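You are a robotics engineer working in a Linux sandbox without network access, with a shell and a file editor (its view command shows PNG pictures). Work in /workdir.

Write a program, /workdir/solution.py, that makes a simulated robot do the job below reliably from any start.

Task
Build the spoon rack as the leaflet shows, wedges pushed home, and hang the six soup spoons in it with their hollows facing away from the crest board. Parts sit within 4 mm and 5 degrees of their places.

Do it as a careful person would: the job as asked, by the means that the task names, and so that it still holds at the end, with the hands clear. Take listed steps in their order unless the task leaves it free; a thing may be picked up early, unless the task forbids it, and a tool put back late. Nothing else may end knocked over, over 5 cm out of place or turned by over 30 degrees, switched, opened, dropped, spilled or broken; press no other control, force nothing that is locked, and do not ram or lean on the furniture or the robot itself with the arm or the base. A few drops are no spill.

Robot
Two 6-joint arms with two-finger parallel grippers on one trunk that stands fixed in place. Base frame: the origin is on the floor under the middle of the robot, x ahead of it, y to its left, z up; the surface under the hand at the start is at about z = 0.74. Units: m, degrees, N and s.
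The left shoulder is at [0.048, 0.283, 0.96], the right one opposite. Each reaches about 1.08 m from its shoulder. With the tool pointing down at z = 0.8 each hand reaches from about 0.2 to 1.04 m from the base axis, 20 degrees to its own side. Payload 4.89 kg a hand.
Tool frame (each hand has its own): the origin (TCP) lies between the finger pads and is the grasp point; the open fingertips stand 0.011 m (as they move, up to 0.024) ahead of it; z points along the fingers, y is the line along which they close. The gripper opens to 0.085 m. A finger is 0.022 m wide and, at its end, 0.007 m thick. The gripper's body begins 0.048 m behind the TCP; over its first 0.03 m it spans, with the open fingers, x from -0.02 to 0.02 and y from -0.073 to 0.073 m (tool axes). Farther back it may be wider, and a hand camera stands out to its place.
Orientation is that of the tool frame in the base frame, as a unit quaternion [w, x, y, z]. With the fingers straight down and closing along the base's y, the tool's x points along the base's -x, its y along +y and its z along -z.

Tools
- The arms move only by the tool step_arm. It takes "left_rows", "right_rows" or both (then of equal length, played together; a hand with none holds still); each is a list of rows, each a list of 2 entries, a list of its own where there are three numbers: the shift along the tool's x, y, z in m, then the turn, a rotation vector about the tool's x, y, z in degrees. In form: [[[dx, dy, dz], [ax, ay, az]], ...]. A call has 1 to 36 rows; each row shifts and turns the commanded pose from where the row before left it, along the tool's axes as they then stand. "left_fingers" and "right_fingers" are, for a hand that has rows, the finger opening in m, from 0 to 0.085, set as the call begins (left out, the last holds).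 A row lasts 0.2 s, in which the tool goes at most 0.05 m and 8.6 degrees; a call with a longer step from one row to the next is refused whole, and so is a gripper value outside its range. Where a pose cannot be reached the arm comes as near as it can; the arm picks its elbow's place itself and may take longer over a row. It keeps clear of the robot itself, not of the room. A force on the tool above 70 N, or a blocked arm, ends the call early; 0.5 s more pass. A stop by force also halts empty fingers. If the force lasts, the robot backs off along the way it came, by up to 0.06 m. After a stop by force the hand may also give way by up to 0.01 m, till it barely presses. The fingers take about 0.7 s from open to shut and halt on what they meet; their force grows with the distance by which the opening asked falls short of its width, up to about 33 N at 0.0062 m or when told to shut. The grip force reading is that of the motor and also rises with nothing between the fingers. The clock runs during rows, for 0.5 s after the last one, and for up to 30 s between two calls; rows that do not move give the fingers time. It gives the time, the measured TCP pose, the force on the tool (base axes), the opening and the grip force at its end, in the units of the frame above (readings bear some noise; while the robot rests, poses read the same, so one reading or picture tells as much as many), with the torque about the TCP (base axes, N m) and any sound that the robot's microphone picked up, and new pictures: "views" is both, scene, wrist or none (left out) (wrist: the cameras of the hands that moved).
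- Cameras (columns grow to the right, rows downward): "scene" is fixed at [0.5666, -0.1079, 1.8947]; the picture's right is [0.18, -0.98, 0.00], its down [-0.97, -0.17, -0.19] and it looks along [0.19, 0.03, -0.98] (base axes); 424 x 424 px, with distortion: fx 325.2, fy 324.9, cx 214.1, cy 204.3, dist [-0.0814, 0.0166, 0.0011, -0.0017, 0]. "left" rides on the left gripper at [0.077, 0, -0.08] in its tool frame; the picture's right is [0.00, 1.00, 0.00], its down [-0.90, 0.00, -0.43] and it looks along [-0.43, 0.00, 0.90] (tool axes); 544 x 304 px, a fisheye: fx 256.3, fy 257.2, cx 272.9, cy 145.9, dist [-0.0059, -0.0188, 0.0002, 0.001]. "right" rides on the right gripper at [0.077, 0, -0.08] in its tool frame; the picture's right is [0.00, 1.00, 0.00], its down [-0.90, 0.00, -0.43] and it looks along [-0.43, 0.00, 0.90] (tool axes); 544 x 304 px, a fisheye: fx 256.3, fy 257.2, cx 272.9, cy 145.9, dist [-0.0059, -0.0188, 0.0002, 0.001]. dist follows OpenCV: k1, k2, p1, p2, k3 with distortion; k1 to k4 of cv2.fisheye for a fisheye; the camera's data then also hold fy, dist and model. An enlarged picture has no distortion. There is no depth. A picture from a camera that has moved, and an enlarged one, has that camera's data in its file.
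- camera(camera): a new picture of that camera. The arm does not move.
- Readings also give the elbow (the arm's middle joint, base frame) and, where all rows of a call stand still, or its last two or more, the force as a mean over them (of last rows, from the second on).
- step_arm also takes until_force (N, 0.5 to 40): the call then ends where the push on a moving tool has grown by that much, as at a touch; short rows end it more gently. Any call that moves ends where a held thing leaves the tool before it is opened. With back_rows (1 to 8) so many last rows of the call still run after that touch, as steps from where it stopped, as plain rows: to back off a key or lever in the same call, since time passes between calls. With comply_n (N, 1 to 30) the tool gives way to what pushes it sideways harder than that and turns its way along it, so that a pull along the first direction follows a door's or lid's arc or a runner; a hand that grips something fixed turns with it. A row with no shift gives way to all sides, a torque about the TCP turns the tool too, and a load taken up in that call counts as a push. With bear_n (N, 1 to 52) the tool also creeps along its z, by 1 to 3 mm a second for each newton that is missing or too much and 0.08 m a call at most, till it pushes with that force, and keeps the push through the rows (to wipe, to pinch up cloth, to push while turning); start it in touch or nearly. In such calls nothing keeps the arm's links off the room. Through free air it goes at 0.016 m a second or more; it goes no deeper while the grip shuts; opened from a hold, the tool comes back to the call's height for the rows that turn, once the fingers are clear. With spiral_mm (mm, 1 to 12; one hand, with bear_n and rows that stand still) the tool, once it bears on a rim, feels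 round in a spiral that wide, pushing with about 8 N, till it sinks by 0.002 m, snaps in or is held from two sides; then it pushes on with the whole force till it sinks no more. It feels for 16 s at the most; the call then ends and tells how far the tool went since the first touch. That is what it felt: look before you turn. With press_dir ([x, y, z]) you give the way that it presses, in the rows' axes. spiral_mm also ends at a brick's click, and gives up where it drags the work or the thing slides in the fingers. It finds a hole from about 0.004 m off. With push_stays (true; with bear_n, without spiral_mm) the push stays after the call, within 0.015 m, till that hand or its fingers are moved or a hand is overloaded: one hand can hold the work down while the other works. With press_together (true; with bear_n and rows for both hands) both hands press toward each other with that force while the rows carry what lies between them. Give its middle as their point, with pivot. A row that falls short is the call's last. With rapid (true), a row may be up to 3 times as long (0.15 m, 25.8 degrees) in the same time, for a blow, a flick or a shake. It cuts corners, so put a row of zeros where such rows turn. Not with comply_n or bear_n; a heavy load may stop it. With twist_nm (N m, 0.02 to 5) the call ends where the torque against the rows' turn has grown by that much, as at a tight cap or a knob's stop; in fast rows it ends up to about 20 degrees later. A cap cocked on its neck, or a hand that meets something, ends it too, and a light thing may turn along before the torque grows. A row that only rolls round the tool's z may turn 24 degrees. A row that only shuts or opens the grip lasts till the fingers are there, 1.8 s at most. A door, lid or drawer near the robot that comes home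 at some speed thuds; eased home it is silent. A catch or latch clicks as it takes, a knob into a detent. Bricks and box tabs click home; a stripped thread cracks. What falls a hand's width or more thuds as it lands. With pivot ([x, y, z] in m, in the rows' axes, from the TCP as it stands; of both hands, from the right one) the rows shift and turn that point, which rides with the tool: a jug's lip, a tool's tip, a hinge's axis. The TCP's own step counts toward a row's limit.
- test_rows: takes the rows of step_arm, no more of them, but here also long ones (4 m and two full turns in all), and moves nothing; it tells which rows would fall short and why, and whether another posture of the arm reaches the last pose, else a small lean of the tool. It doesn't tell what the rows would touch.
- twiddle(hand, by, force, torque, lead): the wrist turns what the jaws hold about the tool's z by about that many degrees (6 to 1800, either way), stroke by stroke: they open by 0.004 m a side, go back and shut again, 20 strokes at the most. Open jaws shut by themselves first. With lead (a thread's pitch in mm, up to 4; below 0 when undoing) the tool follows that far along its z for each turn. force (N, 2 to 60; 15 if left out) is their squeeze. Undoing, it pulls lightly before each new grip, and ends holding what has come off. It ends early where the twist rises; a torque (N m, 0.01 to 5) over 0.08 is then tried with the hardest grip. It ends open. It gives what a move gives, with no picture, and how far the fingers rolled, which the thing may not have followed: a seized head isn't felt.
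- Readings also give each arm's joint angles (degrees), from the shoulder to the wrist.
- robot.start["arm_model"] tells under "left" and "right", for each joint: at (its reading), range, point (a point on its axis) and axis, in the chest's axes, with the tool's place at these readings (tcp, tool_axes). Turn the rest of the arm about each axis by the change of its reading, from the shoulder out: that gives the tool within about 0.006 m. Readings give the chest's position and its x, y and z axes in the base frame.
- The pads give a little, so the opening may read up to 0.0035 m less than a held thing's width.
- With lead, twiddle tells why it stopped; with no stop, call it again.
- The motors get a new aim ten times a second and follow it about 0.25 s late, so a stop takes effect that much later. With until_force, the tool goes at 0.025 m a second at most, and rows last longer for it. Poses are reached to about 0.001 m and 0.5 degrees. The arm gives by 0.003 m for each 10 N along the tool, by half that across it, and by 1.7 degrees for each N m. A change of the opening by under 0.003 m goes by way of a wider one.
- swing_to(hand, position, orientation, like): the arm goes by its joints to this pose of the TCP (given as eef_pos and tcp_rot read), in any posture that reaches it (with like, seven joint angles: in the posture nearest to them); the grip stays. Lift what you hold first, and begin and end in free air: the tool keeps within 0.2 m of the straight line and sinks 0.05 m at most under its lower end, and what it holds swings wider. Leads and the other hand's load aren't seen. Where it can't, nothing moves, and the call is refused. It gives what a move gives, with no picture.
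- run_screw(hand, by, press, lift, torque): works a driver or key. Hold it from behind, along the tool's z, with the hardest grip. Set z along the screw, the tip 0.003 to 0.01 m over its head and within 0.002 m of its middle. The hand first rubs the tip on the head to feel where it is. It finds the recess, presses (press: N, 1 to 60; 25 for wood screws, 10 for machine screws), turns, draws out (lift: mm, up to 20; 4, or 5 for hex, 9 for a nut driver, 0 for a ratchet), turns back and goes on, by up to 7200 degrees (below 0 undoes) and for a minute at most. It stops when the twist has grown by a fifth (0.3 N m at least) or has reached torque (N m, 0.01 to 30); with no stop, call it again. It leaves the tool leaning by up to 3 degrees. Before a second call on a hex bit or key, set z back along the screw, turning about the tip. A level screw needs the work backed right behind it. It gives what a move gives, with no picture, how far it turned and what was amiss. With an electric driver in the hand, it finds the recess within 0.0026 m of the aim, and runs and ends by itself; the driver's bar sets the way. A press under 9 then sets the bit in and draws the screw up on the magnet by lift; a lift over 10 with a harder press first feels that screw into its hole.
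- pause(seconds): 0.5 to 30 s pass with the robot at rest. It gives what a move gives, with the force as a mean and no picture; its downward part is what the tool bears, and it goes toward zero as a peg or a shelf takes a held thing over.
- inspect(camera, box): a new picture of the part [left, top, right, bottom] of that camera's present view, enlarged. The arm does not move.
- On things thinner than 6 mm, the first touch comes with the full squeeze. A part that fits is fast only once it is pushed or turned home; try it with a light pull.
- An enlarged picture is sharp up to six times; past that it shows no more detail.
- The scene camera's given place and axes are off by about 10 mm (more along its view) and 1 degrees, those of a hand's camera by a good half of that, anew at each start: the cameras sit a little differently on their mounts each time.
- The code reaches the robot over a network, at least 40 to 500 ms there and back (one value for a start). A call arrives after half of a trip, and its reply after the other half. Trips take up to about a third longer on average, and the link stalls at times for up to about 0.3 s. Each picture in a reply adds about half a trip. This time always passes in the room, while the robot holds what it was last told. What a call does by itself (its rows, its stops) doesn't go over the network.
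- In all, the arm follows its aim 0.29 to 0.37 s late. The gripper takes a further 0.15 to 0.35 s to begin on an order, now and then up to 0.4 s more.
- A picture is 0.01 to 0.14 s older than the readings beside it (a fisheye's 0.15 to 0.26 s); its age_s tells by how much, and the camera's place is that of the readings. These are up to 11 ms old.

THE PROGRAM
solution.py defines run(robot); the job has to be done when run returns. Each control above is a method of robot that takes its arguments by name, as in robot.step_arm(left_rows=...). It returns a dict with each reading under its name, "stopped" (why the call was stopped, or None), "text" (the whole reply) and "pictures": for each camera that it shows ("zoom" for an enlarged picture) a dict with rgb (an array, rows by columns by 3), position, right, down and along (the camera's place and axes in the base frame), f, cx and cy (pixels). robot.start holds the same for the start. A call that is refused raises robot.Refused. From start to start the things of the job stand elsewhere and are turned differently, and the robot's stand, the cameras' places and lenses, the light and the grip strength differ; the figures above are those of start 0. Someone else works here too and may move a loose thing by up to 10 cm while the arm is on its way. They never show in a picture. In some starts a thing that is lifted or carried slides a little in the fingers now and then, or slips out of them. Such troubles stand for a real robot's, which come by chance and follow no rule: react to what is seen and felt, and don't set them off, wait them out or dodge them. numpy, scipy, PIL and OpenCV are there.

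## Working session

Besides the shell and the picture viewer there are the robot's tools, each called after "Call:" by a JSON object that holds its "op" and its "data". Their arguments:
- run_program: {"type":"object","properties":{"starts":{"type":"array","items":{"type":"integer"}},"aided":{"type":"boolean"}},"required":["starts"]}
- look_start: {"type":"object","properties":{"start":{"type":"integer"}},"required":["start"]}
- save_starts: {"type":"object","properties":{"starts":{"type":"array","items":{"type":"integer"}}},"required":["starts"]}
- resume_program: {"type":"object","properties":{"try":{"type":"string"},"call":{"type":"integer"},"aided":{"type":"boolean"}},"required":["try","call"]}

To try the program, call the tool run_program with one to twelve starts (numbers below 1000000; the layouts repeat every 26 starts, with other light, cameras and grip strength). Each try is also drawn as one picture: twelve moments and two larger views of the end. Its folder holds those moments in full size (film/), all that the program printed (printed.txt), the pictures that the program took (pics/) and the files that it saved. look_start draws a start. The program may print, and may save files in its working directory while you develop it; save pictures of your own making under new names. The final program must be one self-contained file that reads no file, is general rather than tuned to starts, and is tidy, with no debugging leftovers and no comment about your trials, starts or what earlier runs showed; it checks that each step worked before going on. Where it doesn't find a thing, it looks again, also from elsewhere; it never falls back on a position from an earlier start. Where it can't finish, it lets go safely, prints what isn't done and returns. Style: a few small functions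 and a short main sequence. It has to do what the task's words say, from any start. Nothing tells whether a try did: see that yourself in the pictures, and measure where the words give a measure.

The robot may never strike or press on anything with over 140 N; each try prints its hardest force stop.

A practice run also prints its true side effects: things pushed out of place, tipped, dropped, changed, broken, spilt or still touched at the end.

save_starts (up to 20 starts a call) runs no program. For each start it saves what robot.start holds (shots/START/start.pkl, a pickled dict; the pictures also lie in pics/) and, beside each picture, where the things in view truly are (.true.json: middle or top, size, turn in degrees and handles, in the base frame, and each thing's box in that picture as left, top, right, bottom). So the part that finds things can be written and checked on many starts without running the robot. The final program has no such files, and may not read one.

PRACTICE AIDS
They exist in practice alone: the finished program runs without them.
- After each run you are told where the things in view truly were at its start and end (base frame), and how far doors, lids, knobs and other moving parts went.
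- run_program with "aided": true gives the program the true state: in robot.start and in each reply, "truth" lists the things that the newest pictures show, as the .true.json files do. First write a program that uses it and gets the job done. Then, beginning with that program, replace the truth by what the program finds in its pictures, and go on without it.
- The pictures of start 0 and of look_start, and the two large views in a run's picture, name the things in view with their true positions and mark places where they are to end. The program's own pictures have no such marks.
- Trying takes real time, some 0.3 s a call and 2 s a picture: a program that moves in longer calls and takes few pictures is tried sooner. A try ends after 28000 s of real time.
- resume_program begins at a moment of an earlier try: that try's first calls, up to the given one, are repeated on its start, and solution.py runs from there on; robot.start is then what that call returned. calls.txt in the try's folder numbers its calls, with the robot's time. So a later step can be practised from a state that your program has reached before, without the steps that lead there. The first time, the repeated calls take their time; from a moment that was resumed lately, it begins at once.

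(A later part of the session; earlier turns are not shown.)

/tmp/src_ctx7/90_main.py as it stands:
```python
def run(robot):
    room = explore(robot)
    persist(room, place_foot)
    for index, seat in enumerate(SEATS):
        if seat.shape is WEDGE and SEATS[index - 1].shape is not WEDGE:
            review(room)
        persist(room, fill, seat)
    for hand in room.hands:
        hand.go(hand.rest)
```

```bash
cd /workdir; cat src/80_tasks.py src/90_main.py
```

```text
# ---------------------------------------------------------------- handling a part

def fit_loose(room, thing, views, starts, spread):
    """Fits a loose part; one that seems to lie level on the bench or on a rest's rails is laid quite flat there."""
    spoon = thing.shape.bowl > 0
    fit = best_fit(room, [thing], views, starts, spread, spoon)
    lying = laid(thing.shape, thing.pose, 14 * (spoon and thing.centre[2] > BENCH + 16))
    favour = 0.2 - 0.02 * abs(thing.centre[2] - carry(lying, thing.shape.centre)[2]) - 0.008 * apart(lying, thing.pose)[1]
    if favour > 0.02:
        level = best_fit(room, [thing], views, [lying], np.array(LEVEL) / 4, spoon, shifted(pose(), thing.centre))
        fit = level if level.merit + favour > fit.merit else fit
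        fit.place(fit.state)
    if spoon:
        thing.pose = shifted(thing.pose, -Z * np.clip(afloat(room, thing), -1.5, 2))
    thing.awry = abs(roll(thing.pose)) > 12
    return fit


def locate(room, thing, hands):
    """Looks at a thing from two sides and corrects its pose; returns the views."""
    views, known = [], thing.pose
    for _ in range(2):
        views.append(look_at(hands, thing.centre, 130 + thing.shape.radius, views))
    if thing in room.rack:
        fit = best_fit(room, room.rack, views, [flat(known, FOOT.thick)], LEVEL)
    elif thing in room.stock:
        Fit(room.stock, views, LEVEL, room.things)
        known, fit = thing.pose, Fit([thing], views, (0.5, 0.5, 0.3, 0.3, 0.3, 0.3), room.things)
    elif thing.shape in FOOTPRINTS:
        fit = best_fit(room, [thing], views, variants(room, thing), LEVEL if tilt(thing.pose) < 8 else [3] * 6)
    else:
        for base, rails in zip(room.things, room.things[1:]):
            if base.shape in RESTS and base.distance(thing.centre) < 100:
                Fit([base, rails], views, GUESSES[base.shape][1], room.things)
        fit = fit_loose(room, thing, views, variants(room, thing), leeway(room, thing.shape))
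    if fit.support < (0.42 if thing.shape.bowl else 0.5):
        thing.pose = known
        if thing.shape in LOOSE:
            room.things = room.without(thing)
        else:
            room.dropped.add(thing.shape)
        raise Trouble(f"the {thing.shape.name} is not where it was")
    return views


def grasp(room, move, views):
    """Grips a thing, after a last look from close by."""
    hand, thing, grip = move.hand, move.thing, move.grip
    hand.go(thing.pose @ grip.pose @ pose(z=-BACK), grip.opening)
    view = hand.look()
    last = Fit([Thing(thing.shape, thing.pose)], [view], (1, 1, 1, 0.7, 0.7, 0.7), room.without(thing))
    if last.seen > 10 and last.support < 0.3:
        raise Trouble(f"the {thing.shape.name} has been moved")
    if thing in room.rack:
        Fit([thing], views + [view], np.array(LEVEL) / 6, room.things)
    elif thing.shape in LOOSE:
        fit_loose(room, thing, views + [view], [thing.pose], [1.5] * 6)
    goal = thing.pose @ grip.pose
    if not (hand.settle(goal @ pose(z=-14), 0.5 if thing.shape is FOOT else 1, pose(z=20))
            or hand.shift(goal[:3, 2] * 14, 3, until_force=5)):
        hand.settle(goal, 1, pose(z=20))
    shut(room, move)


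def shut(room, move):
    """Shuts the fingers on the thing that lies between them, and checks that they hold it."""
    hand, thing, grip, goal = move.hand, move.thing, move.grip, move.thing.pose @ move.grip.pose
    short = (inv(hand.tool) @ goal)[2, 3] > 3.5
    if not short:
        hand.grip(0)
    least = grip.width if thing.shape is WEDGE and not grip.rough else grip.width - 5
    if short or not least < hand.width < grip.width + (9 if grip.rough else 4):
        room.misses.append(goal)
        hand.release(grip.opening)
        raise Trouble(f"the fingers did not get hold of the {thing.shape.name}")
    hand.adopt(thing, grip)
    thing.origin, thing.awry = thing.pose, thing.awry or grip.rough
    room.stock = [other for other in room.stock if other is not thing]


def rake(room, thing):
    """Draws a small part to where it can be gripped, if the shut fingertips reach its top."""
    for _, hand, tool, shift in sorted(rakes(room, thing), key=lambda option: option[0])[:1]:
        hand.grip(0)
        hand.go(shifted(tool, 20 * Z))
        hand.settle(shifted(tool, 6 * Z), 1)
        hand.shift(-16 * Z, 1, until_force=2)
        rows = [hand.aim] * 8 + between(hand.aim, shifted(hand.aim, shift), 3)
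        hand.follow(rows, bear_n=5, press_dir=(-hand.aim[2, :3]).tolist())
        hand.aim, thing.pose = hand.tool, shifted(thing.pose, shift)
        hand.shift(20 * Z, 5)


def take(room, plan, move):
    """Takes a thing up, unless it is held already; plan gives the move anew once the thing has been looked at."""
    thing, views = move.thing, []
    if thing not in room.loads():
        views = locate(room, thing, [move.hand] if np.isfinite(move.cost) else room.working())
        move = plan(thing)
    if np.isinf(move.cost):
        if views and thing.shape in SMALL:
            rake(room, thing)
        raise Trouble(f"no grip brings the {thing.shape.name} nearer to its place")
    if views:
        grasp(room, move, views)
        move.hand.shift(LIFT, 6)
    return move


def put_down(hand, target):
    """Lowers the load at a pose till it is borne, and lets go."""
    thing, goal = hand.load, target @ inv(hand.hold)
    hand.go(shifted(goal, LIFT))
    hand.shift(Z * (goal[2, 3] - hand.tool[2, 3] - 2), 3, until_force=3)
    hand.release(hand.grasp.width + 22)
    thing.pose = laid(thing.shape, target) if thing.shape in LOOSE else target
    thing.awry, thing.relays = False, thing.relays + 1


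def check_hold(room, hand, view):
    """Corrects the pose in the hand of a board that is held by its edges, from a view of it."""
    thing, fits = hand.load, []
    for spread in ((2, 0.4, 2, 1.5, 2.5, 1.5), (5, 0.6, 5, 2, 9, 2)):
        thing.pose = hand.tool @ hand.hold
        fits.append(Fit([thing], [view], spread, room.things, hand.tool))
    fit = fits[1] if fits[1].support > fits[0].support + 0.12 else fits[0]
    fit.place(fit.state)
    if fit.support > 0.5:
        hand.hold = inv(hand.tool) @ thing.pose
    thing.pose = hand.tool @ hand.hold


def perch(room, move):
    """Stands the crest board, held by one end, in the forks, and lets go."""
    hand, thing = move.hand, move.thing
    hand.go(shifted(move.target @ inv(hand.hold), 50 * Z))
    for turn in (0, 0.7, -0.7, 1.4, -1.4, 2.1, -2.1):
        check_hold(room, hand, hand.look())
        hand.settle(shifted(move.target @ inv(hand.hold), LIFT) @ pose(ry=turn), tip=hand.hold)
        hand.shift(-LIFT - 2 * Z, 1.5, until_force=3)
        if thing.pose[2, 3] < move.target[2, 3] + 9:
            hand.release(85)
            thing.pose, thing.awry = move.target, False
            return
        hand.shift(20 * Z, 6)
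    put_down(hand, thing.origin)
    raise Trouble("the crest board did not go into the forks")


def askew(room, hand, view):
    """Whether the view shows that a small part has turned in the fingers."""
    thing, spread = hand.load, (0.7, 0.4, 0.7, 1, 5 if hand.load.shape.bowl else 1.5, 1)
    fit = Fit([Thing(thing.shape, thing.pose)], [view], spread, room.without(thing), hand.tool @ pose(z=17))
    return fit.seen > 20 and (fit.support < 0.48 or abs(fit.state[4]) > 5)


def check_rack(room, views, spread):
    """Corrects the rack's pose from views of its boards, or of the foot alone till both sides stand."""
    boards = [thing for thing in room.rack if thing.shape not in SMALL] if len(room.rack) > 2 else room.rack[:1]
    fit = Fit(boards, views, np.array(LEVEL) * spread / LEVEL[0], room.things)
    if fit.seen * fit.support < 110 or fit.support < 0.33:
        fit.place(np.zeros(6))
    if fit.seen > 30 and fit.support < 0.33:
        raise Trouble("the rack is not where it was")
    for thing in room.rack:
        thing.pose = thing.pose if thing in boards else fit.motion @ thing.pose


def seated_tool(room, move, hold, shift):
    """The tool's pose with the move's part, so held, at this shift from where it is to be let go."""
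    return room.rack[0].pose @ pose(*shift) @ move.seat.release @ move.target @ inv(hold)


def standing_out(room, move):
    """How far each point of the load is yet from where it is to be let go, along its way in."""
    site, seat = room.rack[0].pose, move.seat
    return carry(move.thing.pose - site @ seat.release @ move.target, seat.shape.balls[:, :3]) @ site[:3, :3] @ seat.out


def peck(room, move, along, across):
    """Pushes the load at its seat's opening, shifted so far along and across the pads; tells whether it went in."""
    hand, seat, view = move.hand, move.seat, move.hand.look()
    if seat.shape is SHELF:
        check_hold(room, hand, view)
    elif seat.shape in SMALL and askew(room, hand, view):
        move.thing.awry = True
        raise Trouble(f"the {seat.shape.name} has turned in the fingers")
    check_rack(room, [view], 1.5)
    goal, out = seated_tool(room, move, hand.hold, 0 * Z), room.rack[0].pose[:3, :3] @ seat.out
    aside = 3 * Z if seat.shape is WEDGE else np.cross(goal[:3, 1], out) * along
    points = carry(hand.hold, seat.shape.balls[:, :3])
    lead = points @ goal[:3, :3].T @ out
    tip = pose(*points[lead < lead.min() + 1].mean(0))
    start = min(seat.depth + 7, standing_out(room, move).max())
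    if not hand.settle(shifted(goal, out * start + aside + goal[:3, 1] * across), tip=tip):
        if seat.shape is WEDGE:
            hand.shift(-7.5 * Z, 0.5, until_force=1.5)
        hand.shift(-14 * out, 1.5, until_force=min(seat.force, 5))
        if seat.shape is SHELF:
            check_hold(room, hand, hand.look())
    if standing_out(room, move).max() < seat.depth - (1 if seat.shape is SIDE else 3):
        hand.shift(-out * (standing_out(room, move).mean() + seat.beyond), 2, until_force=seat.force)
        if seat.shape is SHELF or standing_out(room, move).max() < 8:
            return True
    hand.shift(out * max(seat.depth + 12 - standing_out(room, move).min() if seat.shape is not CREST else 0, 8), 6)
    return False


def regrip(room, move):
    """Stands a side on the foot beside its slot, or the crest board in the forks, and grips it anew.

    That undoes any sliding in the fingers, which is hard to measure on a board that is seen edge on.
    """
    hand, thing, seat, grip = move.hand, move.thing, move.seat, move.grip
    aside, heights = (-0.12 * seat.pose[:3, 3], (20,)) if seat.shape is SIDE else (0 * X, (0, 15, 40))
    if seat.shape is SIDE or apart(hand.tool, seated_tool(room, move, hand.hold, 0 * Z))[0] > seat.depth + 12:
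        hand.shift(LIFT, 6)
        hand.hold = inv(grip.hold) @ pose(z=-45)
        above = seated_tool(room, move, hand.hold, aside + (seat.depth + 10) * Z)
        hand.go(above)
        hand.settle(above, 1)
    hand.shift(-(seat.depth + 63 - heights[0]) * Z, 2.5, until_force=2.5)
    hand.load, along = None, abs(seat.shape.plane[:3, 0])
    hand.grip(grip.width + 5)
    starts = [room.rack[0].pose @ pose(*aside + height * Z) @ seat.pose @ move.target for height in heights]
    view = hand.look()
    check_rack(room, [view], 4)
    best_fit(room, [thing], [view], starts, np.r_[(0.7 + 7 * along) * (1, 1, 0.01), along + 0.01])
    if seat.shape is CREST and standing_out(room, move).max() < 25:
        hand.release(grip.opening)
        grasp(room, move, locate(room, thing, [hand]))
    else:
        hand.settle(thing.pose @ grip.pose, 1)
        shut(room, move)
    hand.shift(Z * (12 if seat.shape is SIDE else 3), 4)


def feel_in(room, move):
    """Carries the load to its seat and feels for the opening; tells whether it went in."""
    hand, seat = move.hand, move.seat
    stage = seated_tool(room, move, hand.hold, seat.stage)
    if seat.shape in LOOSE:
        hand.go(stage)
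    elif not hand.go(stage, until_force=2.5) and peck(room, move, 0, 0):
        return True
    for count, shifts in enumerate(seat.pecks):
        if seat.shape in FOOTPRINTS and count % 3 == 0:
            regrip(room, move)
        if peck(room, move, *shifts):
            return True
    return False


def insert(room, move):
    """Brings the load into its seat and lets go."""
    hand, thing, seat = move.hand, move.thing, move.seat
    if not feel_in(room, move):
        hand.shift(room.rack[0].pose[:3, :3] @ (seat.stage - seat.out * (seat.depth + 12)))
        thing.awry = seat.shape in LOOSE
        room.dropped.add(seat.shape)
        raise Trouble(f"{seat.name} did not go in")
    hand.load, thing.pose, thing.seat = None, room.rack[0].pose @ seat.pose @ move.target, seat
    room.rack.append(thing)
    if seat.shape is WEDGE:
        hand.grip(move.grip.width + seat.spare)
        push_home(room, move)
    else:
        hand.release(move.grip.width + seat.spare)


def behind(room, move, distance):
    """The tool's pose with the shut fingers this far from touching the move's part in its seat."""
    tools = np.array([seated_tool(room, move, inv(move.grip.hold), far * move.seat.out - 2 * Z) for far in range(-30, 90)])
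    balls = placed(tools, gripper_balls(0))
    touching = (move.thing.distance(balls[..., :3]) < balls[..., 3]).any(1)
    return shifted(tools[np.flatnonzero(touching)[-1]], room.rack[0].pose[:3, :3] @ move.seat.out * distance)


def push_home(room, move):
    """Pushes on a part in its seat with the shut fingers till it is tight."""
    hand, out = move.hand, room.rack[0].pose[:3, :3] @ move.seat.out
    if not hand.settle(behind(room, move, 28), 1, pose(z=20)):
        hand.grip(0)
        hand.shift(-33 * out, 1, until_force=7 if move.seat.shape is WEDGE else 20)
    hand.shift(12 * out, 4)
    hand.shift(-BACK * hand.aim[:3, 2], 10)


# ---------------------------------------------------------------- checking the work

def at_home(room, thing, views):
    """Whether a part is all the way in its seat, by these views and as many more as it takes to tell."""
    spread = (4, 3, 3, 3, 6, 3) if thing.shape.bowl else (3, 1, 1, 1, 1, 2) if thing.shape is WEDGE else (2, 2, 2, 1, 1, 1)
    for more in range(4):
        for _ in range(max(2 - len(views), more > 0)):
            views.append(look_at(room.working(), thing.centre, 230, views[-3:]))
            check_rack(room, views[-2:], 3)
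        seated, out = thing.pose, room.rack[0].pose[:3, :3] @ thing.seat.out
        fit = best_fit(room, [thing], views[-2:], [shifted(seated, out * far) for far in (0, 6, 12, 18)], spread)
        home, thing.pose = thing.shape.bowl > 0 or (thing.pose - seated)[:3, 3] @ out < 2.2, seated
        if fit.support > 0.5 and (home and fit.seen > 35 or more > 1):
            return home
    room.rack.remove(thing)
    room.dropped.add(thing.shape)
    thing.pose, thing.seat = thing.origin, None
    raise Trouble(f"the {thing.shape.name} is not in its place")


def verify(room, thing, views):
    """Checks by eye that a part is in its seat, and pushes it home again if it stands out."""
    seat = thing.seat
    for _ in range(4):
        if at_home(room, thing, views):
            return
        costs = GRIPS[seat.shape].costs + seating(room, room.without(thing), seat, room.rack[0].pose)
        move = Move(room, thing, costs, seat.shape.turns, seat)
        if np.isfinite(move.cost):
            move.hand.go(shifted(behind(room, move, 28), 25 * Z), 20)
            push_home(room, move)
        views.clear()
    print(f"{seat.name} may not be quite home")


def review(room, offset=0):
    """Looks the whole bench over again and finds the rack, the stand and, with empty hands, the loose parts anew."""
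    views = overview(room, offset)
    for group in (room.rack, room.stock):
        starts = [group[0].pose]
        if Fit(group, nearest(views, group[0], 4), LEVEL, room.things).support < 0.45:
            room.things = room.without(*group)
            starts += [where @ turn for _, where in guesses(room, group[0].shape, views)[:3] for turn in FOOT.turns]
            room.things += group
            best_fit(room, group, nearest(views, group[0], 4), starts, LEVEL)
    if not room.loads():
        take_stock(room, views)


# ---------------------------------------------------------------- the steps of the job

def move_aside(room, thing, things):
    """Lays a small part down at a spot that is free among these things, if it can be got there."""
    plan = functools.partial(relay_move, room, next(seat for seat in SEATS if seat.shape is thing.shape), things)
    move = plan(thing)
    if np.isfinite(move.cost):
        move = take(room, plan, move)
        put_down(move.hand, move.target)


def drag(room, way):
    """Drags the foot along as much of the way as one grip on the strip beside a slot allows."""
    foot, known = room.rack[0], GRIPS[FOOT]
    costs = np.maximum.accumulate(strains(room, room.without(foot), FOOT, way[:, None] @ known.poses, LIFT)) + known.costs
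    count = np.isfinite(costs).any((1, 2)).sum()
    if count < 2:
        raise Trouble("the foot cannot be dragged")
    move = Move(room, foot, costs[count - 1:count], way[count - 1:])
    hand = move.hand
    grasp(room, move, locate(room, foot, [hand]))
    tools = [hand.aim, *way[1:count] @ inv(hand.hold) @ inv(hand.tool) @ hand.aim]
    hand.follow([tool for a, b in zip(tools, tools[1:]) for tool in between(a, b, 7, 2.5)])
    hand.release(move.grip.opening)
    locate(room, foot, [hand])


def place_foot(room):
    """Gets the foot to where all seats can be reached, with no small part in its way or shut in by the rack."""
    for _ in range(4):
        room.rack[0].pose = facing(room, room.rack[0].pose)
        way = way_to_site(room)
        passing = [Thing(FOOT, where) for where in way]
        things = built(facing(room, way[-1])) + passing + room.without(room.rack[0])
        swept = floor_plan(room, passing, False)
        for thing in sorted(small_things(room), key=lambda thing: thing not in room.loads()):
            blocking = len(way) > 1 and floor_gaps(room, swept, thing.shape, thing.pose) < 8
            shut_in = taking(room, things, thing).min() > 3 + taking(room, room.things, thing).min()
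            if blocking or shut_in or thing in room.loads():
                move_aside(room, thing, things)
        if len(way) == 1:
            break
        drag(room, way)
    room.rack[0].pose = facing(room, room.rack[0].pose)


def empty_seats(room, seats):
    return [seat for seat in seats if all(thing.seat is not seat for thing in room.rack)]


def fill(room, seat):
    """Brings a part into a seat, by way of free spots on the bench if need be."""
    for _ in range(4):
        parts = room.loads() or [thing for thing in room.things if thing.shape is seat.shape and not thing.seat]
        if not parts:
            room.dropped.add(seat.shape)
            raise Trouble(f"{seat.name} was not found")
        move = take(room, functools.partial(best_move, room, seat), best_move(room, seat, *parts))
        if move.seat:
            insert(room, move)
            return verify(room, move.thing, [move.hand.look()])
        if seat.shape is CREST:
            perch(room, move)
        else:
            put_down(move.hand, move.target)
    raise Trouble(f"{seat.name} could not be brought within reach")


def build(room, seats):
    """Checks all that is in the rack and fills those of these seats that are empty, till none is left."""
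    while True:
        views = []
        for thing in [] if room.loads() else room.rack[1:]:
            verify(room, thing, views)
        if not empty_seats(room, seats):
            return
        for seat in empty_seats(room, seats):
            fill(room, seat)


def persist(room, step, *arguments):
    """Does a step; after trouble, looks the bench over and takes the step up again, eight times at most for one part."""
    setbacks = []
    while True:
        try:
            if setbacks and step is not survey:
                review(room, (0, 120, 250)[len(setbacks) % 3])
            return step(room, *arguments)
        except Trouble as trouble:
            setbacks.append(len(room.rack))
            if setbacks.count(len(room.rack)) > 8:
                raise
            print(f"{trouble}; looking again")


def finish(room):
    """Puts back what is still held, draws the hands clear and tells what is not done."""
    for hand in sorted(room.hands, key=Hand.resting):
        try:
            if hand.load:
                put_down(hand, hand.load.origin)
            hand.go(hand.rest)
        except (Trouble, hand.robot.Refused) as trouble:
            print(trouble)
    missing = [seat.name for seat in empty_seats(room, SEATS)]
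    print("not in the rack: " + ", ".join(missing) if missing else "the rack is built and the spoons hang in it")
def run(robot):
    room = Room(robot)
    try:
        orient(room, robot.start["pictures"])
        persist(room, survey)
        persist(room, place_foot)
        persist(room, build, SEATS[:4])
        persist(room, review)
        persist(room, build, SEATS[:8])
        persist(room, build, SEATS)
    except (Trouble, robot.Refused) as trouble:
        print("giving up:", trouble)
    finish(room)
```

```bash
cd /workdir; cat src/10_geometry.py src/20_shapes.py src/40_arms.py src/55_views.py
```

```text
"""Builds the spoon rack and hangs the six spoons in it.

Lengths are in mm and angles in degrees; a pose is a 4 x 4 matrix. The rack's frame lies in the middle of
the foot's top, with x along the foot, y towards the crest board and z up.
"""
import functools
import itertools

import cv2
import numpy as np
from numpy.linalg import inv, norm
from scipy import ndimage, optimize, spatial
from scipy.sparse import csgraph
from scipy.spatial.transform import Rotation

X, Y, Z = np.eye(3)
BENCH = 740


class Trouble(Exception):
    """A step did not work."""


# ---------------------------------------------------------------- poses

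def pose(x=0, y=0, z=0, rx=0, ry=0, rz=0):
    """The pose with this origin and rotation vector."""
    result = np.eye(4)
    result[:3, :3] = Rotation.from_rotvec([rx, ry, rz], degrees=True).as_matrix()
    result[:3, 3] = x, y, z
    return result


def frame(origin, y, z):
    """The pose with this origin and z axis whose y axis is nearest to y."""
    z = unit(z)
    x = unit(np.cross(y, z))
    result = np.eye(4)
    result[:3] = np.column_stack([x, np.cross(z, x), z, origin])
    return result


def numbers(transform):
    """The six numbers that pose() makes this transform from."""
    return np.r_[transform[:3, 3], Rotation.from_matrix(transform[:3, :3]).as_rotvec(degrees=True)]


def unit(vector):
    return vector / np.maximum(norm(vector, axis=-1, keepdims=True), 1e-9)


def heading(angle):
    return np.array([np.cos(np.radians(angle)), np.sin(np.radians(angle)), 0])


def carry(transform, points):
    return np.asarray(points) @ transform[:3, :3].T + transform[:3, 3]


def shifted(transform, shift):
    result = transform.copy()
    result[..., :3, 3] += shift
    return result


def apart(first, second):
    """Distance and angle between two poses."""
    step = numbers(inv(first) @ second)
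    return norm(step[:3]), norm(step[3:])


def remoteness(first, second, weight=1):
    """How far poses lie apart, with a degree counted as 2 mm and their distance by this weight."""
    return norm((first - second)[..., :3, :] * (81, 81, 81, weight), axis=(-2, -1))


def between(first, second, step, turn=7.5):
    """Poses along the straight way from first to second, the first left out."""
    whole = numbers(inv(first) @ second)
    count = int(max(norm(whole[:3]) / step, norm(whole[3:]) / turn) + 1 - 1e-6) or 1
    return [first @ pose(*whole * (i + 1) / count) for i in range(count)]


def passing(points, target):
    """For each two points, how near the straight way between them comes to the target."""
    products = (points - target) @ (points - target).T
    squares = np.diag(products)[:, None]
    towards, length = squares - products, squares + squares.T - 2 * products + 1e-6
    share = np.clip(towards / length, 0, 1)
    return np.sqrt(np.maximum(squares - 2 * share * towards + share ** 2 * length, 0))


def levelled(transform):
    """The pose rolled about its x axis till its y axis is level."""
    across = np.cross(Z, transform[:3, 0])
    return frame(transform[:3, 3], across, np.cross(transform[:3, 0], across))


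def roll(transform):
    """The angle by which the pose is rolled about its x axis."""
    return numbers(inv(levelled(transform)) @ transform)[3]


def flat(transform, height):
    """The pose laid level at this height over the bench."""
    return pose(*transform[:2, 3], BENCH + height, rz=yaw(transform))


def tilt(transform):
    return np.degrees(np.arccos(np.clip(transform[2, 2], -1, 1)))


def yaw(transform):
    return np.degrees(np.arctan2(transform[1, 0], transform[0, 0]))


# ---------------------------------------------------------------- the parts

class Field:
    """Signed distance to a region of a plane that is given as a raster."""

    def __init__(self, inside, corner, cell):
        self.corner, self.cell = np.asarray(corner, float), cell
        outer, inner = (cv2.distanceTransform(m.astype(np.uint8), cv2.DIST_L2, 0) for m in (~inside, inside))
        self.values = np.float16(np.minimum(np.where(inside, 0.5 - inner, outer - 0.5) * cell, 2000))

    def __call__(self, points):
        x, y = ((points[..., axis] - self.corner[axis]) / self.cell for axis in (0, 1))
        row, column = (np.clip(index, 0, size - 1) for index, size in zip((y, x), self.values.shape))
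        return self.values[np.int32(row + 0.5), np.int32(column + 0.5)] + np.hypot(x - column, y - row) * self.cell


def extruded(flat, across):
    """Distance to a solid, from the distances to its outline and to its faces."""
    return np.hypot(np.maximum(flat, 0), np.maximum(across, 0)) + np.minimum(np.maximum(flat, across), 0)


BOWL_SECTION = np.array([(1, 6), (0, 5), (4, -1), (10.5, -6)])
HANDLE_SECTION = np.array([(2, 3), (0, 0.8), (0.4, -4), (2.2, -6)])


class Shape:
    """A board cut to outlines (counterclockwise) with holes; plane places the outlines in the part's frame.

    A spoon has a bowl of some radius, and a rounded section.
    """

    def __init__(self, name, material, outlines, thick, holes=(), plane=pose(), bowl=0, two_ended=False):
        self.name, self.material, self.thick, self.plane, self.bowl = name, material, thick, plane, bowl
        self.turns = [pose(), pose(rz=180)] if two_ended else [pose()]
        outlines = np.array(outlines, float)
        loops = [*outlines] + [np.array(hole, float)[::-1] for hole in holes]
        self.low, self.high = np.r_[outlines.min((0, 1)), -thick / 2], np.r_[outlines.max((0, 1)), thick / 2]
        self.centre, self.radius = carry(plane, (self.low + self.high) / 2), norm(self.high - self.low) / 2
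        corner = self.low[:2] - 40
        inside = np.zeros(np.rint((self.high[:2] + 40 - corner) * 4).astype(int)[::-1], np.uint8)
        cv2.fillPoly(inside, [np.rint((loop - corner) * 64).astype(np.int32) for loop in loops], 1, shift=4)
        self.field = Field(inside > 0, corner, 0.25)
        edges = np.array([edge for loop in loops for edge in self.edges(loop)]) @ plane[:3, :3].T
        self.points, self.tangents, self.faces = edges[:, 0] + plane[:3, 3], edges[:, 1], edges[:, 2:]
        rim = np.array([np.r_[a + (b - a) * t, z] for loop in outlines for a, b in zip(loop, np.roll(loop, -1, 0))
                        for t in np.arange(0, 1, 8 / max(norm(b - a), 1e-6)) for z in (-thick / 2, thick / 2)])
        self.balls = np.c_[carry(plane, rim), np.zeros(len(rim))]

    def section(self, x):
        """The corners of the section at the outline, from the top down: how far in each lies, and how high."""
        if not self.bowl:
            return np.array([(0, self.thick / 2), (0, -self.thick / 2)])
        share = np.interp(x / self.bowl, (0.5, 1.6), (0, 1))
        return (1 - share) * BOWL_SECTION + share * HANDLE_SECTION

    def edges(self, loop):
        """Samples of the edges of a loop: point, tangent and the normals of the two faces that meet there."""
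        loop = np.c_[loop, np.zeros(len(loop))]
        for before, a, b in zip(np.roll(loop, 1, 0), loop, np.roll(loop, -1, 0)):
            along, last, count = unit(b - a), unit(a - before), int(norm(b - a) / 2.5 + (0.8 if self.bowl else -0.3))
            out = np.cross(along, Z)
            for point in a + np.outer(np.arange(count) + 0.5, b - a) / max(count, 1):
                corners = point + self.section(point[0]) @ [-out, Z]
                faces = [Z, *unit(np.cross(np.diff(corners, axis=0), along)), -Z]
                yield from zip(corners, itertools.repeat(along), faces, faces[1:])
            if along @ last < 0.8 and not self.bowl:
                for t in np.linspace(-0.3, 0.3, max(3, int(self.thick / 8))):
                    yield a + Z * self.thick * t, Z, np.cross(last, Z), out


class Thing:
    """A shape at a pose.

    seat is its place in the rack once it is there, and origin the pose it was last taken from. awry tells that it has
    to be laid down and gripped anew before it can go in the rack, relays how often that was done.
    """

    def __init__(self, shape, where):
        self.shape, self.pose, self.origin, self.seat, self.awry, self.relays = shape, where, where, None, False, 0

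    @property
    def centre(self):
        return carry(self.pose, self.shape.centre)

    def distance(self, points):
        local = carry(inv(self.pose @ self.shape.plane), points)
        return extruded(self.shape.field(local), abs(local[..., 2]) - self.shape.thick / 2)

    def hides(self, points, eye):
        """Which points lie behind this thing as seen from the eye."""
        sight, middle = points - eye, self.centre - eye
        hidden = (middle ** 2).sum(-1) - (sight * middle).sum(-1) ** 2 / (sight ** 2).sum(-1) < self.shape.radius ** 2
        back = inv(self.pose @ self.shape.plane)
        start, ray = carry(back, points[hidden]), 1e-9 - sight[hidden] @ back[:3, :3].T
        bounds = np.stack([self.shape.low - start, self.shape.high - start]) / ray
        enter, leave = np.maximum(bounds.min(0).max(1), 0), np.minimum(bounds.max(0).min(1), 1)
        inside = (leave - enter) * norm(ray, axis=1) > 0.5
        steps = np.linspace(enter[inside], leave[inside], 24)[..., None]
        inside[inside] = self.shape.field(start[inside] + steps * ray[inside]).min(0) < -0.4
        hidden[hidden] = inside
        return hidden


def box(width, height, x=0, y=0, corner=0):
    """Outline of a rectangle with rounded corners."""
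    arcs = [(q, a) for q in range(4) for a in ((0, 30, 60, 90) if corner else (45,))]
    return [np.sign(heading(90 * q + 45)[:2]) * (width / 2 - corner, height / 2 - corner)
            + corner * heading(90 * q + a)[:2] + (x, y) for q, a in arcs]


def mirrored(half):
    """Outline from its upper half, which runs from right to left."""
    return list(half) + [(x, -y) for x, y in half[::-1] if y]


def spoon_outline(radius, stem):
    """Outline with the bowl's middle at the origin and the handle along x."""
    return [mirrored(stem + [tuple(heading(a)[:2] * (radius + 1.5 * (a > 90), radius)) for a in range(70, 180, 10)]
                     + [(-radius - 1.5, 0)])]


def tenon(y, z):
    return [(y + 13, z), (y + 13, z + 32.5), (y + 10.5, z + 35), (y - 10.5, z + 35), (y - 13, z + 32.5), (y - 13, z)]


SPAN, LOW_Y, HIGH_Y, CREST_Y = 100, -40, 14.5, 56
FOOT = Shape("foot", "oak", [box(250, 148, corner=7)], 22, [box(10.6, 80.8, x) for x in (-SPAN, SPAN)],
             pose(z=-11), two_ended=True)
SIDE = Shape("side", "oak",
             [[(-66, 0), (-40, 0), (-40, -18.5), (-38.5, -20), (38.5, -20), (40, -18.5), (40, 0), (70, 0), (70, 190),
               (62.5, 190), (60.5, 188), (60.5, 165), (51.5, 165), (51.5, 188), (49.5, 190), (42.3, 190), (42.3, 138),
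               *tenon(HIGH_Y, 138), (-15.5, 138), (-15.5, 88), *tenon(LOW_Y, 88), (-66, 88)]],
             10, [box(12, 13.5, LOW_Y, 106.3), box(12, 13.5, HIGH_Y, 156.3)], frame((0, 0, 0), Z, X))
SHELF = Shape("shelf", "oak", [box(270, 44, corner=4)], 12,
              [box(11.5, 27.3, x) for x in (-SPAN, SPAN)] + [box(20.3, 14.1, x) for x in (-55, 0, 55)], two_ended=True)
WEDGE = Shape("wedge", "walnut", [mirrored([(24, 3.9), (-24, 7)])], 12)
CREST_OUTLINE = ([(-125, 0), (-108, 0), (-105.8, 2.5), (-105.8, 15), (-94.2, 15), (-94.2, 2.5), (-92, 0), (92, 0),
                  (94.2, 2.5), (94.2, 15), (105.8, 15), (105.8, 2.5), (108, 0), (125, 0)]
                 + [(x, 88 - 23 * (x / 125) ** 2) for x in np.linspace(125, -125, 21)])
CREST = Shape("crest board", "oak", [CREST_OUTLINE], 8, plane=pose(rx=90), two_ended=True)
LYING_CREST = Shape("lying crest board", "oak", [CREST_OUTLINE], 8)
LONG_SPOON = Shape("long ash spoon", "ash",
                   spoon_outline(23, [(146.5, 0), (146, 5), (143.5, 7.3), (139, 8), (115, 7.5), (75, 6), (48, 4.9),
                                      (41, 5.2), (35, 6.8), (30, 9.8), (23, 14.8), (15, 19.3)]), 12, bowl=23)
SHORT_SPOON = Shape("short cherry spoon", "cherry",
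                    spoon_outline(20.5, [(102.2, 0), (101.7, 4.6), (99.5, 6.8), (95, 7.4), (75, 6.9), (50, 5.4),
                                         (37, 4.7), (31, 5.3), (27, 7.3), (23, 10.5), (19, 14), (13, 17.5)]),
                    12, bowl=20.5)
STAND = Shape("stand", "oak", [box(220, 120)], 27, plane=pose(z=-13.5), two_ended=True)
RESTS = {Shape("spoon rest", "walnut", [box(210, gauge + 12)], 6, [box(186, gauge - 12)], two_ended=True):
         Shape("rest's rails", "walnut", [box(220, 14, 0, y) for y in (-gauge / 2, gauge / 2)], 14) for gauge in (79, 109.5)}
LEAFLET = Shape("leaflet", "paper", [[(-7, 0), (230, 0), (155, 249)]], 425, plane=frame((0, 0, 0), Z, -Y))
LEAFLET_HEM = Shape("leaflet's hem", "paper", [box(14, 425)], 1, two_ended=True)
FOOTPRINTS = {shape: Shape("footprint", "oak", [box(*size)], 1, two_ended=True)
              for shape, size in ((SIDE, (12, 130)), (CREST, (250, 10)))}
SMALL = (WEDGE, LONG_SPOON, SHORT_SPOON)
# For a part that may come to lie overturned, seen from its usual pose on the bench: the pose it then has, and one in
# which to let it go so that it falls into the usual one.
OVERTURNED = {WEDGE: (pose(z=-0.55, rx=90) @ pose(rz=-3.7), pose(z=7, rx=25)),
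              **dict.fromkeys(SMALL[1:], (pose(z=0.5, rx=180) @ pose(ry=-1.7), pose(x=-10, z=17, ry=-58)))}
GROUPS = {STAND: [(STAND, pose()), (SIDE, pose()), (SIDE, pose(x=80)), (CREST, pose(x=-80, z=-20, rz=90))],
          LEAFLET_HEM: [(LEAFLET, pose())], **{base: [(base, pose()), (RESTS[base], pose(z=4))] for base in RESTS},
          FOOTPRINTS[SIDE]: [(SIDE, pose(z=19.5))], FOOTPRINTS[CREST]: [(CREST, pose(z=-0.5))],
          LYING_CREST: [(CREST, pose(rx=-90))]}


def attitudes(shape, where, height=0):
    """The poses in which a part can lie at this place and heading, on a level surface so high over the bench."""
    usual = flat(where, height + shape.thick / 2)
    return [usual] + [usual @ lying for lying in OVERTURNED.get(shape, ())[:1]]


def laid(shape, where, height=0):
    """The nearest of those poses."""
    return min(attitudes(shape, where, height), key=lambda attitude: remoteness(attitude, where))
# ---------------------------------------------------------------- the arms

SHOULDER, UPPER, FORE, OFFSET, WRIST, FLANGE = np.array([60, -420, 960]), 425, 392, 134, 100, 242
LIMITS = np.array([(-165, 165), (-90, 107), (8, 158), (-60, 268), (18, 162), (-172, 172)])
RAISE = np.array([0, 1, 0, 1, 0, 0])


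def fingertip(opening):
    """How far the fingertips stand ahead of the tool's origin."""
    return np.sqrt(57 ** 2 - (opening / 2 - 5) ** 2) - 33


def gripper_balls(opening):
    """Balls (x, y, z, radius) in the tool's frame that fill the fingers and their links, then the rest."""
    half, tip, swing = opening / 2, fingertip(opening), opening / 85
    knuckle, elbow = np.array([half + 25, tip - 51]), np.array([55 + 7 * swing, -64 - 23 * swing])
    finger = [(x, half + y, tip, 0) for x in (-11, 11) for y in (0, 7)]
    finger += [(x, half + 3.5, tip - 3.5, 3.5) for x in (-7.5, 0, 7.5)]
    finger += [(x, half + 6.8, tip - z, 6.8) for x in (-5, 5) for z in (12, 21, 30)]
    finger += [(x, half + 9, tip - 44, 9) for x in (-11, 0, 11)] + [(x, *knuckle, 9) for x in (-6, 6)]
    finger += [(0, *(knuckle + (elbow - knuckle) * t), 14) for t in (0.5, 1)] + [(0, 22, -69, 22)]
    body = [(0, 0, -69, 22), (0, 0, -112, 44), (0, 0, -150, 45), (0, 0, -195, 50), (-42, 0, -94, 20), (-42, 0, -112, 20),
            (81, 0, -99, 25), (56, 0, -112, 16)]
    return np.array(finger + [(x, -y, z, r) for x, y, z, r in finger] + body, float)


def placed(poses, balls):
    """The balls carried by each of the poses."""
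    points = balls[..., :3] @ np.swapaxes(poses[..., :3, :3], -1, -2) + poses[..., None, :3, 3]
    return np.concatenate([points, np.broadcast_to(balls[..., 3:], points.shape[:-1] + (1,))], -1)


def folded(tools, links):
    """Whether the gripper's knuckles or camera come too near the arm's own forearm and wrist."""
    bulges = placed(tools, np.array([(0, 62, -87, 14), (0, -62, -87, 14), (-42, 0, -94, 20), (81, 0, -99, 25)]))
    bulges, links = bulges[..., None, :], links[..., None, 5:15, :]
    return (norm((bulges - links)[..., :3], axis=-1) - (bulges + links)[..., 3]).min((-2, -1)) < 22


class Arm:
    """Kinematics of an arm in its usual posture; the left one mirrors the right. All methods take batches."""

    def __init__(self, name):
        self.name, self.mirror = name, np.diag([1, 1 if name == "right" else -1, 1, 1])

    def joints(self, tools):
        """Joint angles for tool poses; out of reach, the elbow's angle is negative."""
        x, _, z, origin = np.moveaxis((self.mirror @ tools @ self.mirror)[..., :3, :], -1, 0)
        wrist = origin - FLANGE * z - SHOULDER
        away = np.maximum(norm(wrist[..., :2], axis=-1), OFFSET)
        pan = np.arctan2(wrist[..., 1], wrist[..., 0]) - np.arcsin(OFFSET / away)
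        ahead = np.stack([np.cos(pan), np.sin(pan), 0 * pan], -1)
        pitch = np.arctan2(-(z * ahead).sum(-1), -z[..., 2])
        link = ahead * np.cos(pitch)[..., None] - Z * np.sin(pitch)[..., None]
        out, up = ((wrist - WRIST * link) * ahead).sum(-1), (wrist - WRIST * link)[..., 2]
        bend = (out ** 2 + up ** 2 - UPPER ** 2 - FORE ** 2) / (2 * UPPER * FORE)
        elbow = np.arccos(np.clip(bend, -1, 1)) - np.maximum(bend - 1, 0)
        lift = np.arctan2(out, up) - np.arctan2(FORE * np.sin(elbow), UPPER + FORE * np.cos(elbow))
        lean = np.arccos(np.clip((z * np.cross(Z, ahead)).sum(-1), -1, 1))
        spin = np.arctan2((x * np.cross(link, z)).sum(-1), -(x * link).sum(-1))
        return np.degrees(np.stack([pan, lift, elbow, lift + elbow - pitch, lean, spin], -1))

    @staticmethod
    def slack(joints):
        """By how many degrees the joints stay within their limits."""
        return np.minimum(joints - LIMITS[:, 0], LIMITS[:, 1] - joints).min(-1)

    def chain(self, joints):
        """The tool poses at these joint angles, and balls that fill the arm."""
        pan, lift, elbow, wrist, lean, spin = np.moveaxis(np.radians(joints), -1, 0)[..., None]
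        ahead, side = X * np.cos(pan) + Y * np.sin(pan), Y * np.cos(pan) - X * np.sin(pan)
        upper, fore, link = (ahead * np.sin(a) + Z * np.cos(a)
                             for a in (lift, lift + elbow, lift + elbow - wrist + np.pi / 2))
        z = np.cross(link, side) * -np.sin(lean) + side * np.cos(lean)
        x = np.cross(link, z) * np.sin(spin) - link * np.cos(spin)
        middle = SHOULDER + UPPER * upper
        end = middle + FORE * fore
        head = end + OFFSET * side + WRIST * link
        tools = np.zeros(x.shape[:-1] + (4, 4)) + np.eye(4)
        tools[..., :3, :] = np.stack([x, np.cross(z, x), z, head + FLANGE * z], -1)
        balls = [(SHOULDER + UPPER * t * upper + 138 * side, 66) for t in (0.3, 0.55, 0.8, 1)] + [(middle + 20 * side, 62)]
        balls += [(middle + FORE * t * fore + 7 * side, 46) for t in (0.15, 0.3, 0.45, 0.6, 0.75, 0.88)]
        balls += [(end + s * side, 46) for s in (-15, 22, 60, 98)] + [(head - s * link, 46) for s in (0, 40, 80, 120)]
        balls += [(head + s * z, 46) for s in (-26, 22)]
        balls = np.stack([np.concatenate([point, 0 * pan + radius], -1) for point, radius in balls], -2)
        return self.mirror @ tools @ self.mirror, balls @ self.mirror
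# ---------------------------------------------------------------- where to look from

def vantages(hand, target, distance, taken, wanted):
    """Free tool poses, with costs, whose camera faces the target and differs by wanted degrees from those taken."""
    ways = [Z] + [heading(a) * np.cos(up) + Z * np.sin(up) for up in np.radians((72, 56, 40)) for a in range(0, 360, 30)]
    cameras = np.array([frame(target + way * distance, heading(spin + 7), -way)
                        for way in ways for spin in range(0, 360, 30)])
    tools = cameras @ inv(MOUNT)
    joints = hand.joints(tools)
    costs = norm((joints - hand.joints(hand.aim)) * (2, 1, 0.5, 0.7, 1, 0.5), axis=1) / 8 + 25 * (1 + cameras[:, 2, 2])
    for view in taken:
        sideways = np.degrees(np.arccos(np.clip(cameras[:, :3, 2] @ unit(target - view.eye), -1, 1)))
        turned = np.degrees(Rotation.from_matrix(view.tool[:3, :3].T @ tools[:, :3, :3]).magnitude())
        costs += np.maximum(wanted - np.minimum(sideways, 45) - np.maximum(turned - 45, 0) * (wanted > 45), 0)
    for thing in hand.room.things:
        if thing is not hand.load and thing.distance(target) > 15:
            costs += 60 * np.repeat(thing.hides(target[None].repeat(len(ways), 0), cameras[::12, :3, 3]), 12)
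    free = (hand.clearance(joints, hand.bulk()) > 18) & (hand.slack(joints) > 5)
    return [(cost, hand, tool) for cost, tool in zip(costs[free], tools[free])]


def look_at(hands, target, distance, taken=(), wanted=45):
    """A view of the target from about this distance, with the handiest of the hands."""
    for farther in (1, 1.4, 1.9):
        options = [option for hand in hands for option in vantages(hand, target, distance * farther, taken, wanted)]
        for _, hand, tool in sorted(options, key=lambda option: option[0])[:3]:
            poses = hand.route(tool)
            if poses:
                hand.go(tool, poses=poses)
                return hand.look()
    raise Trouble("no place to look from")
```

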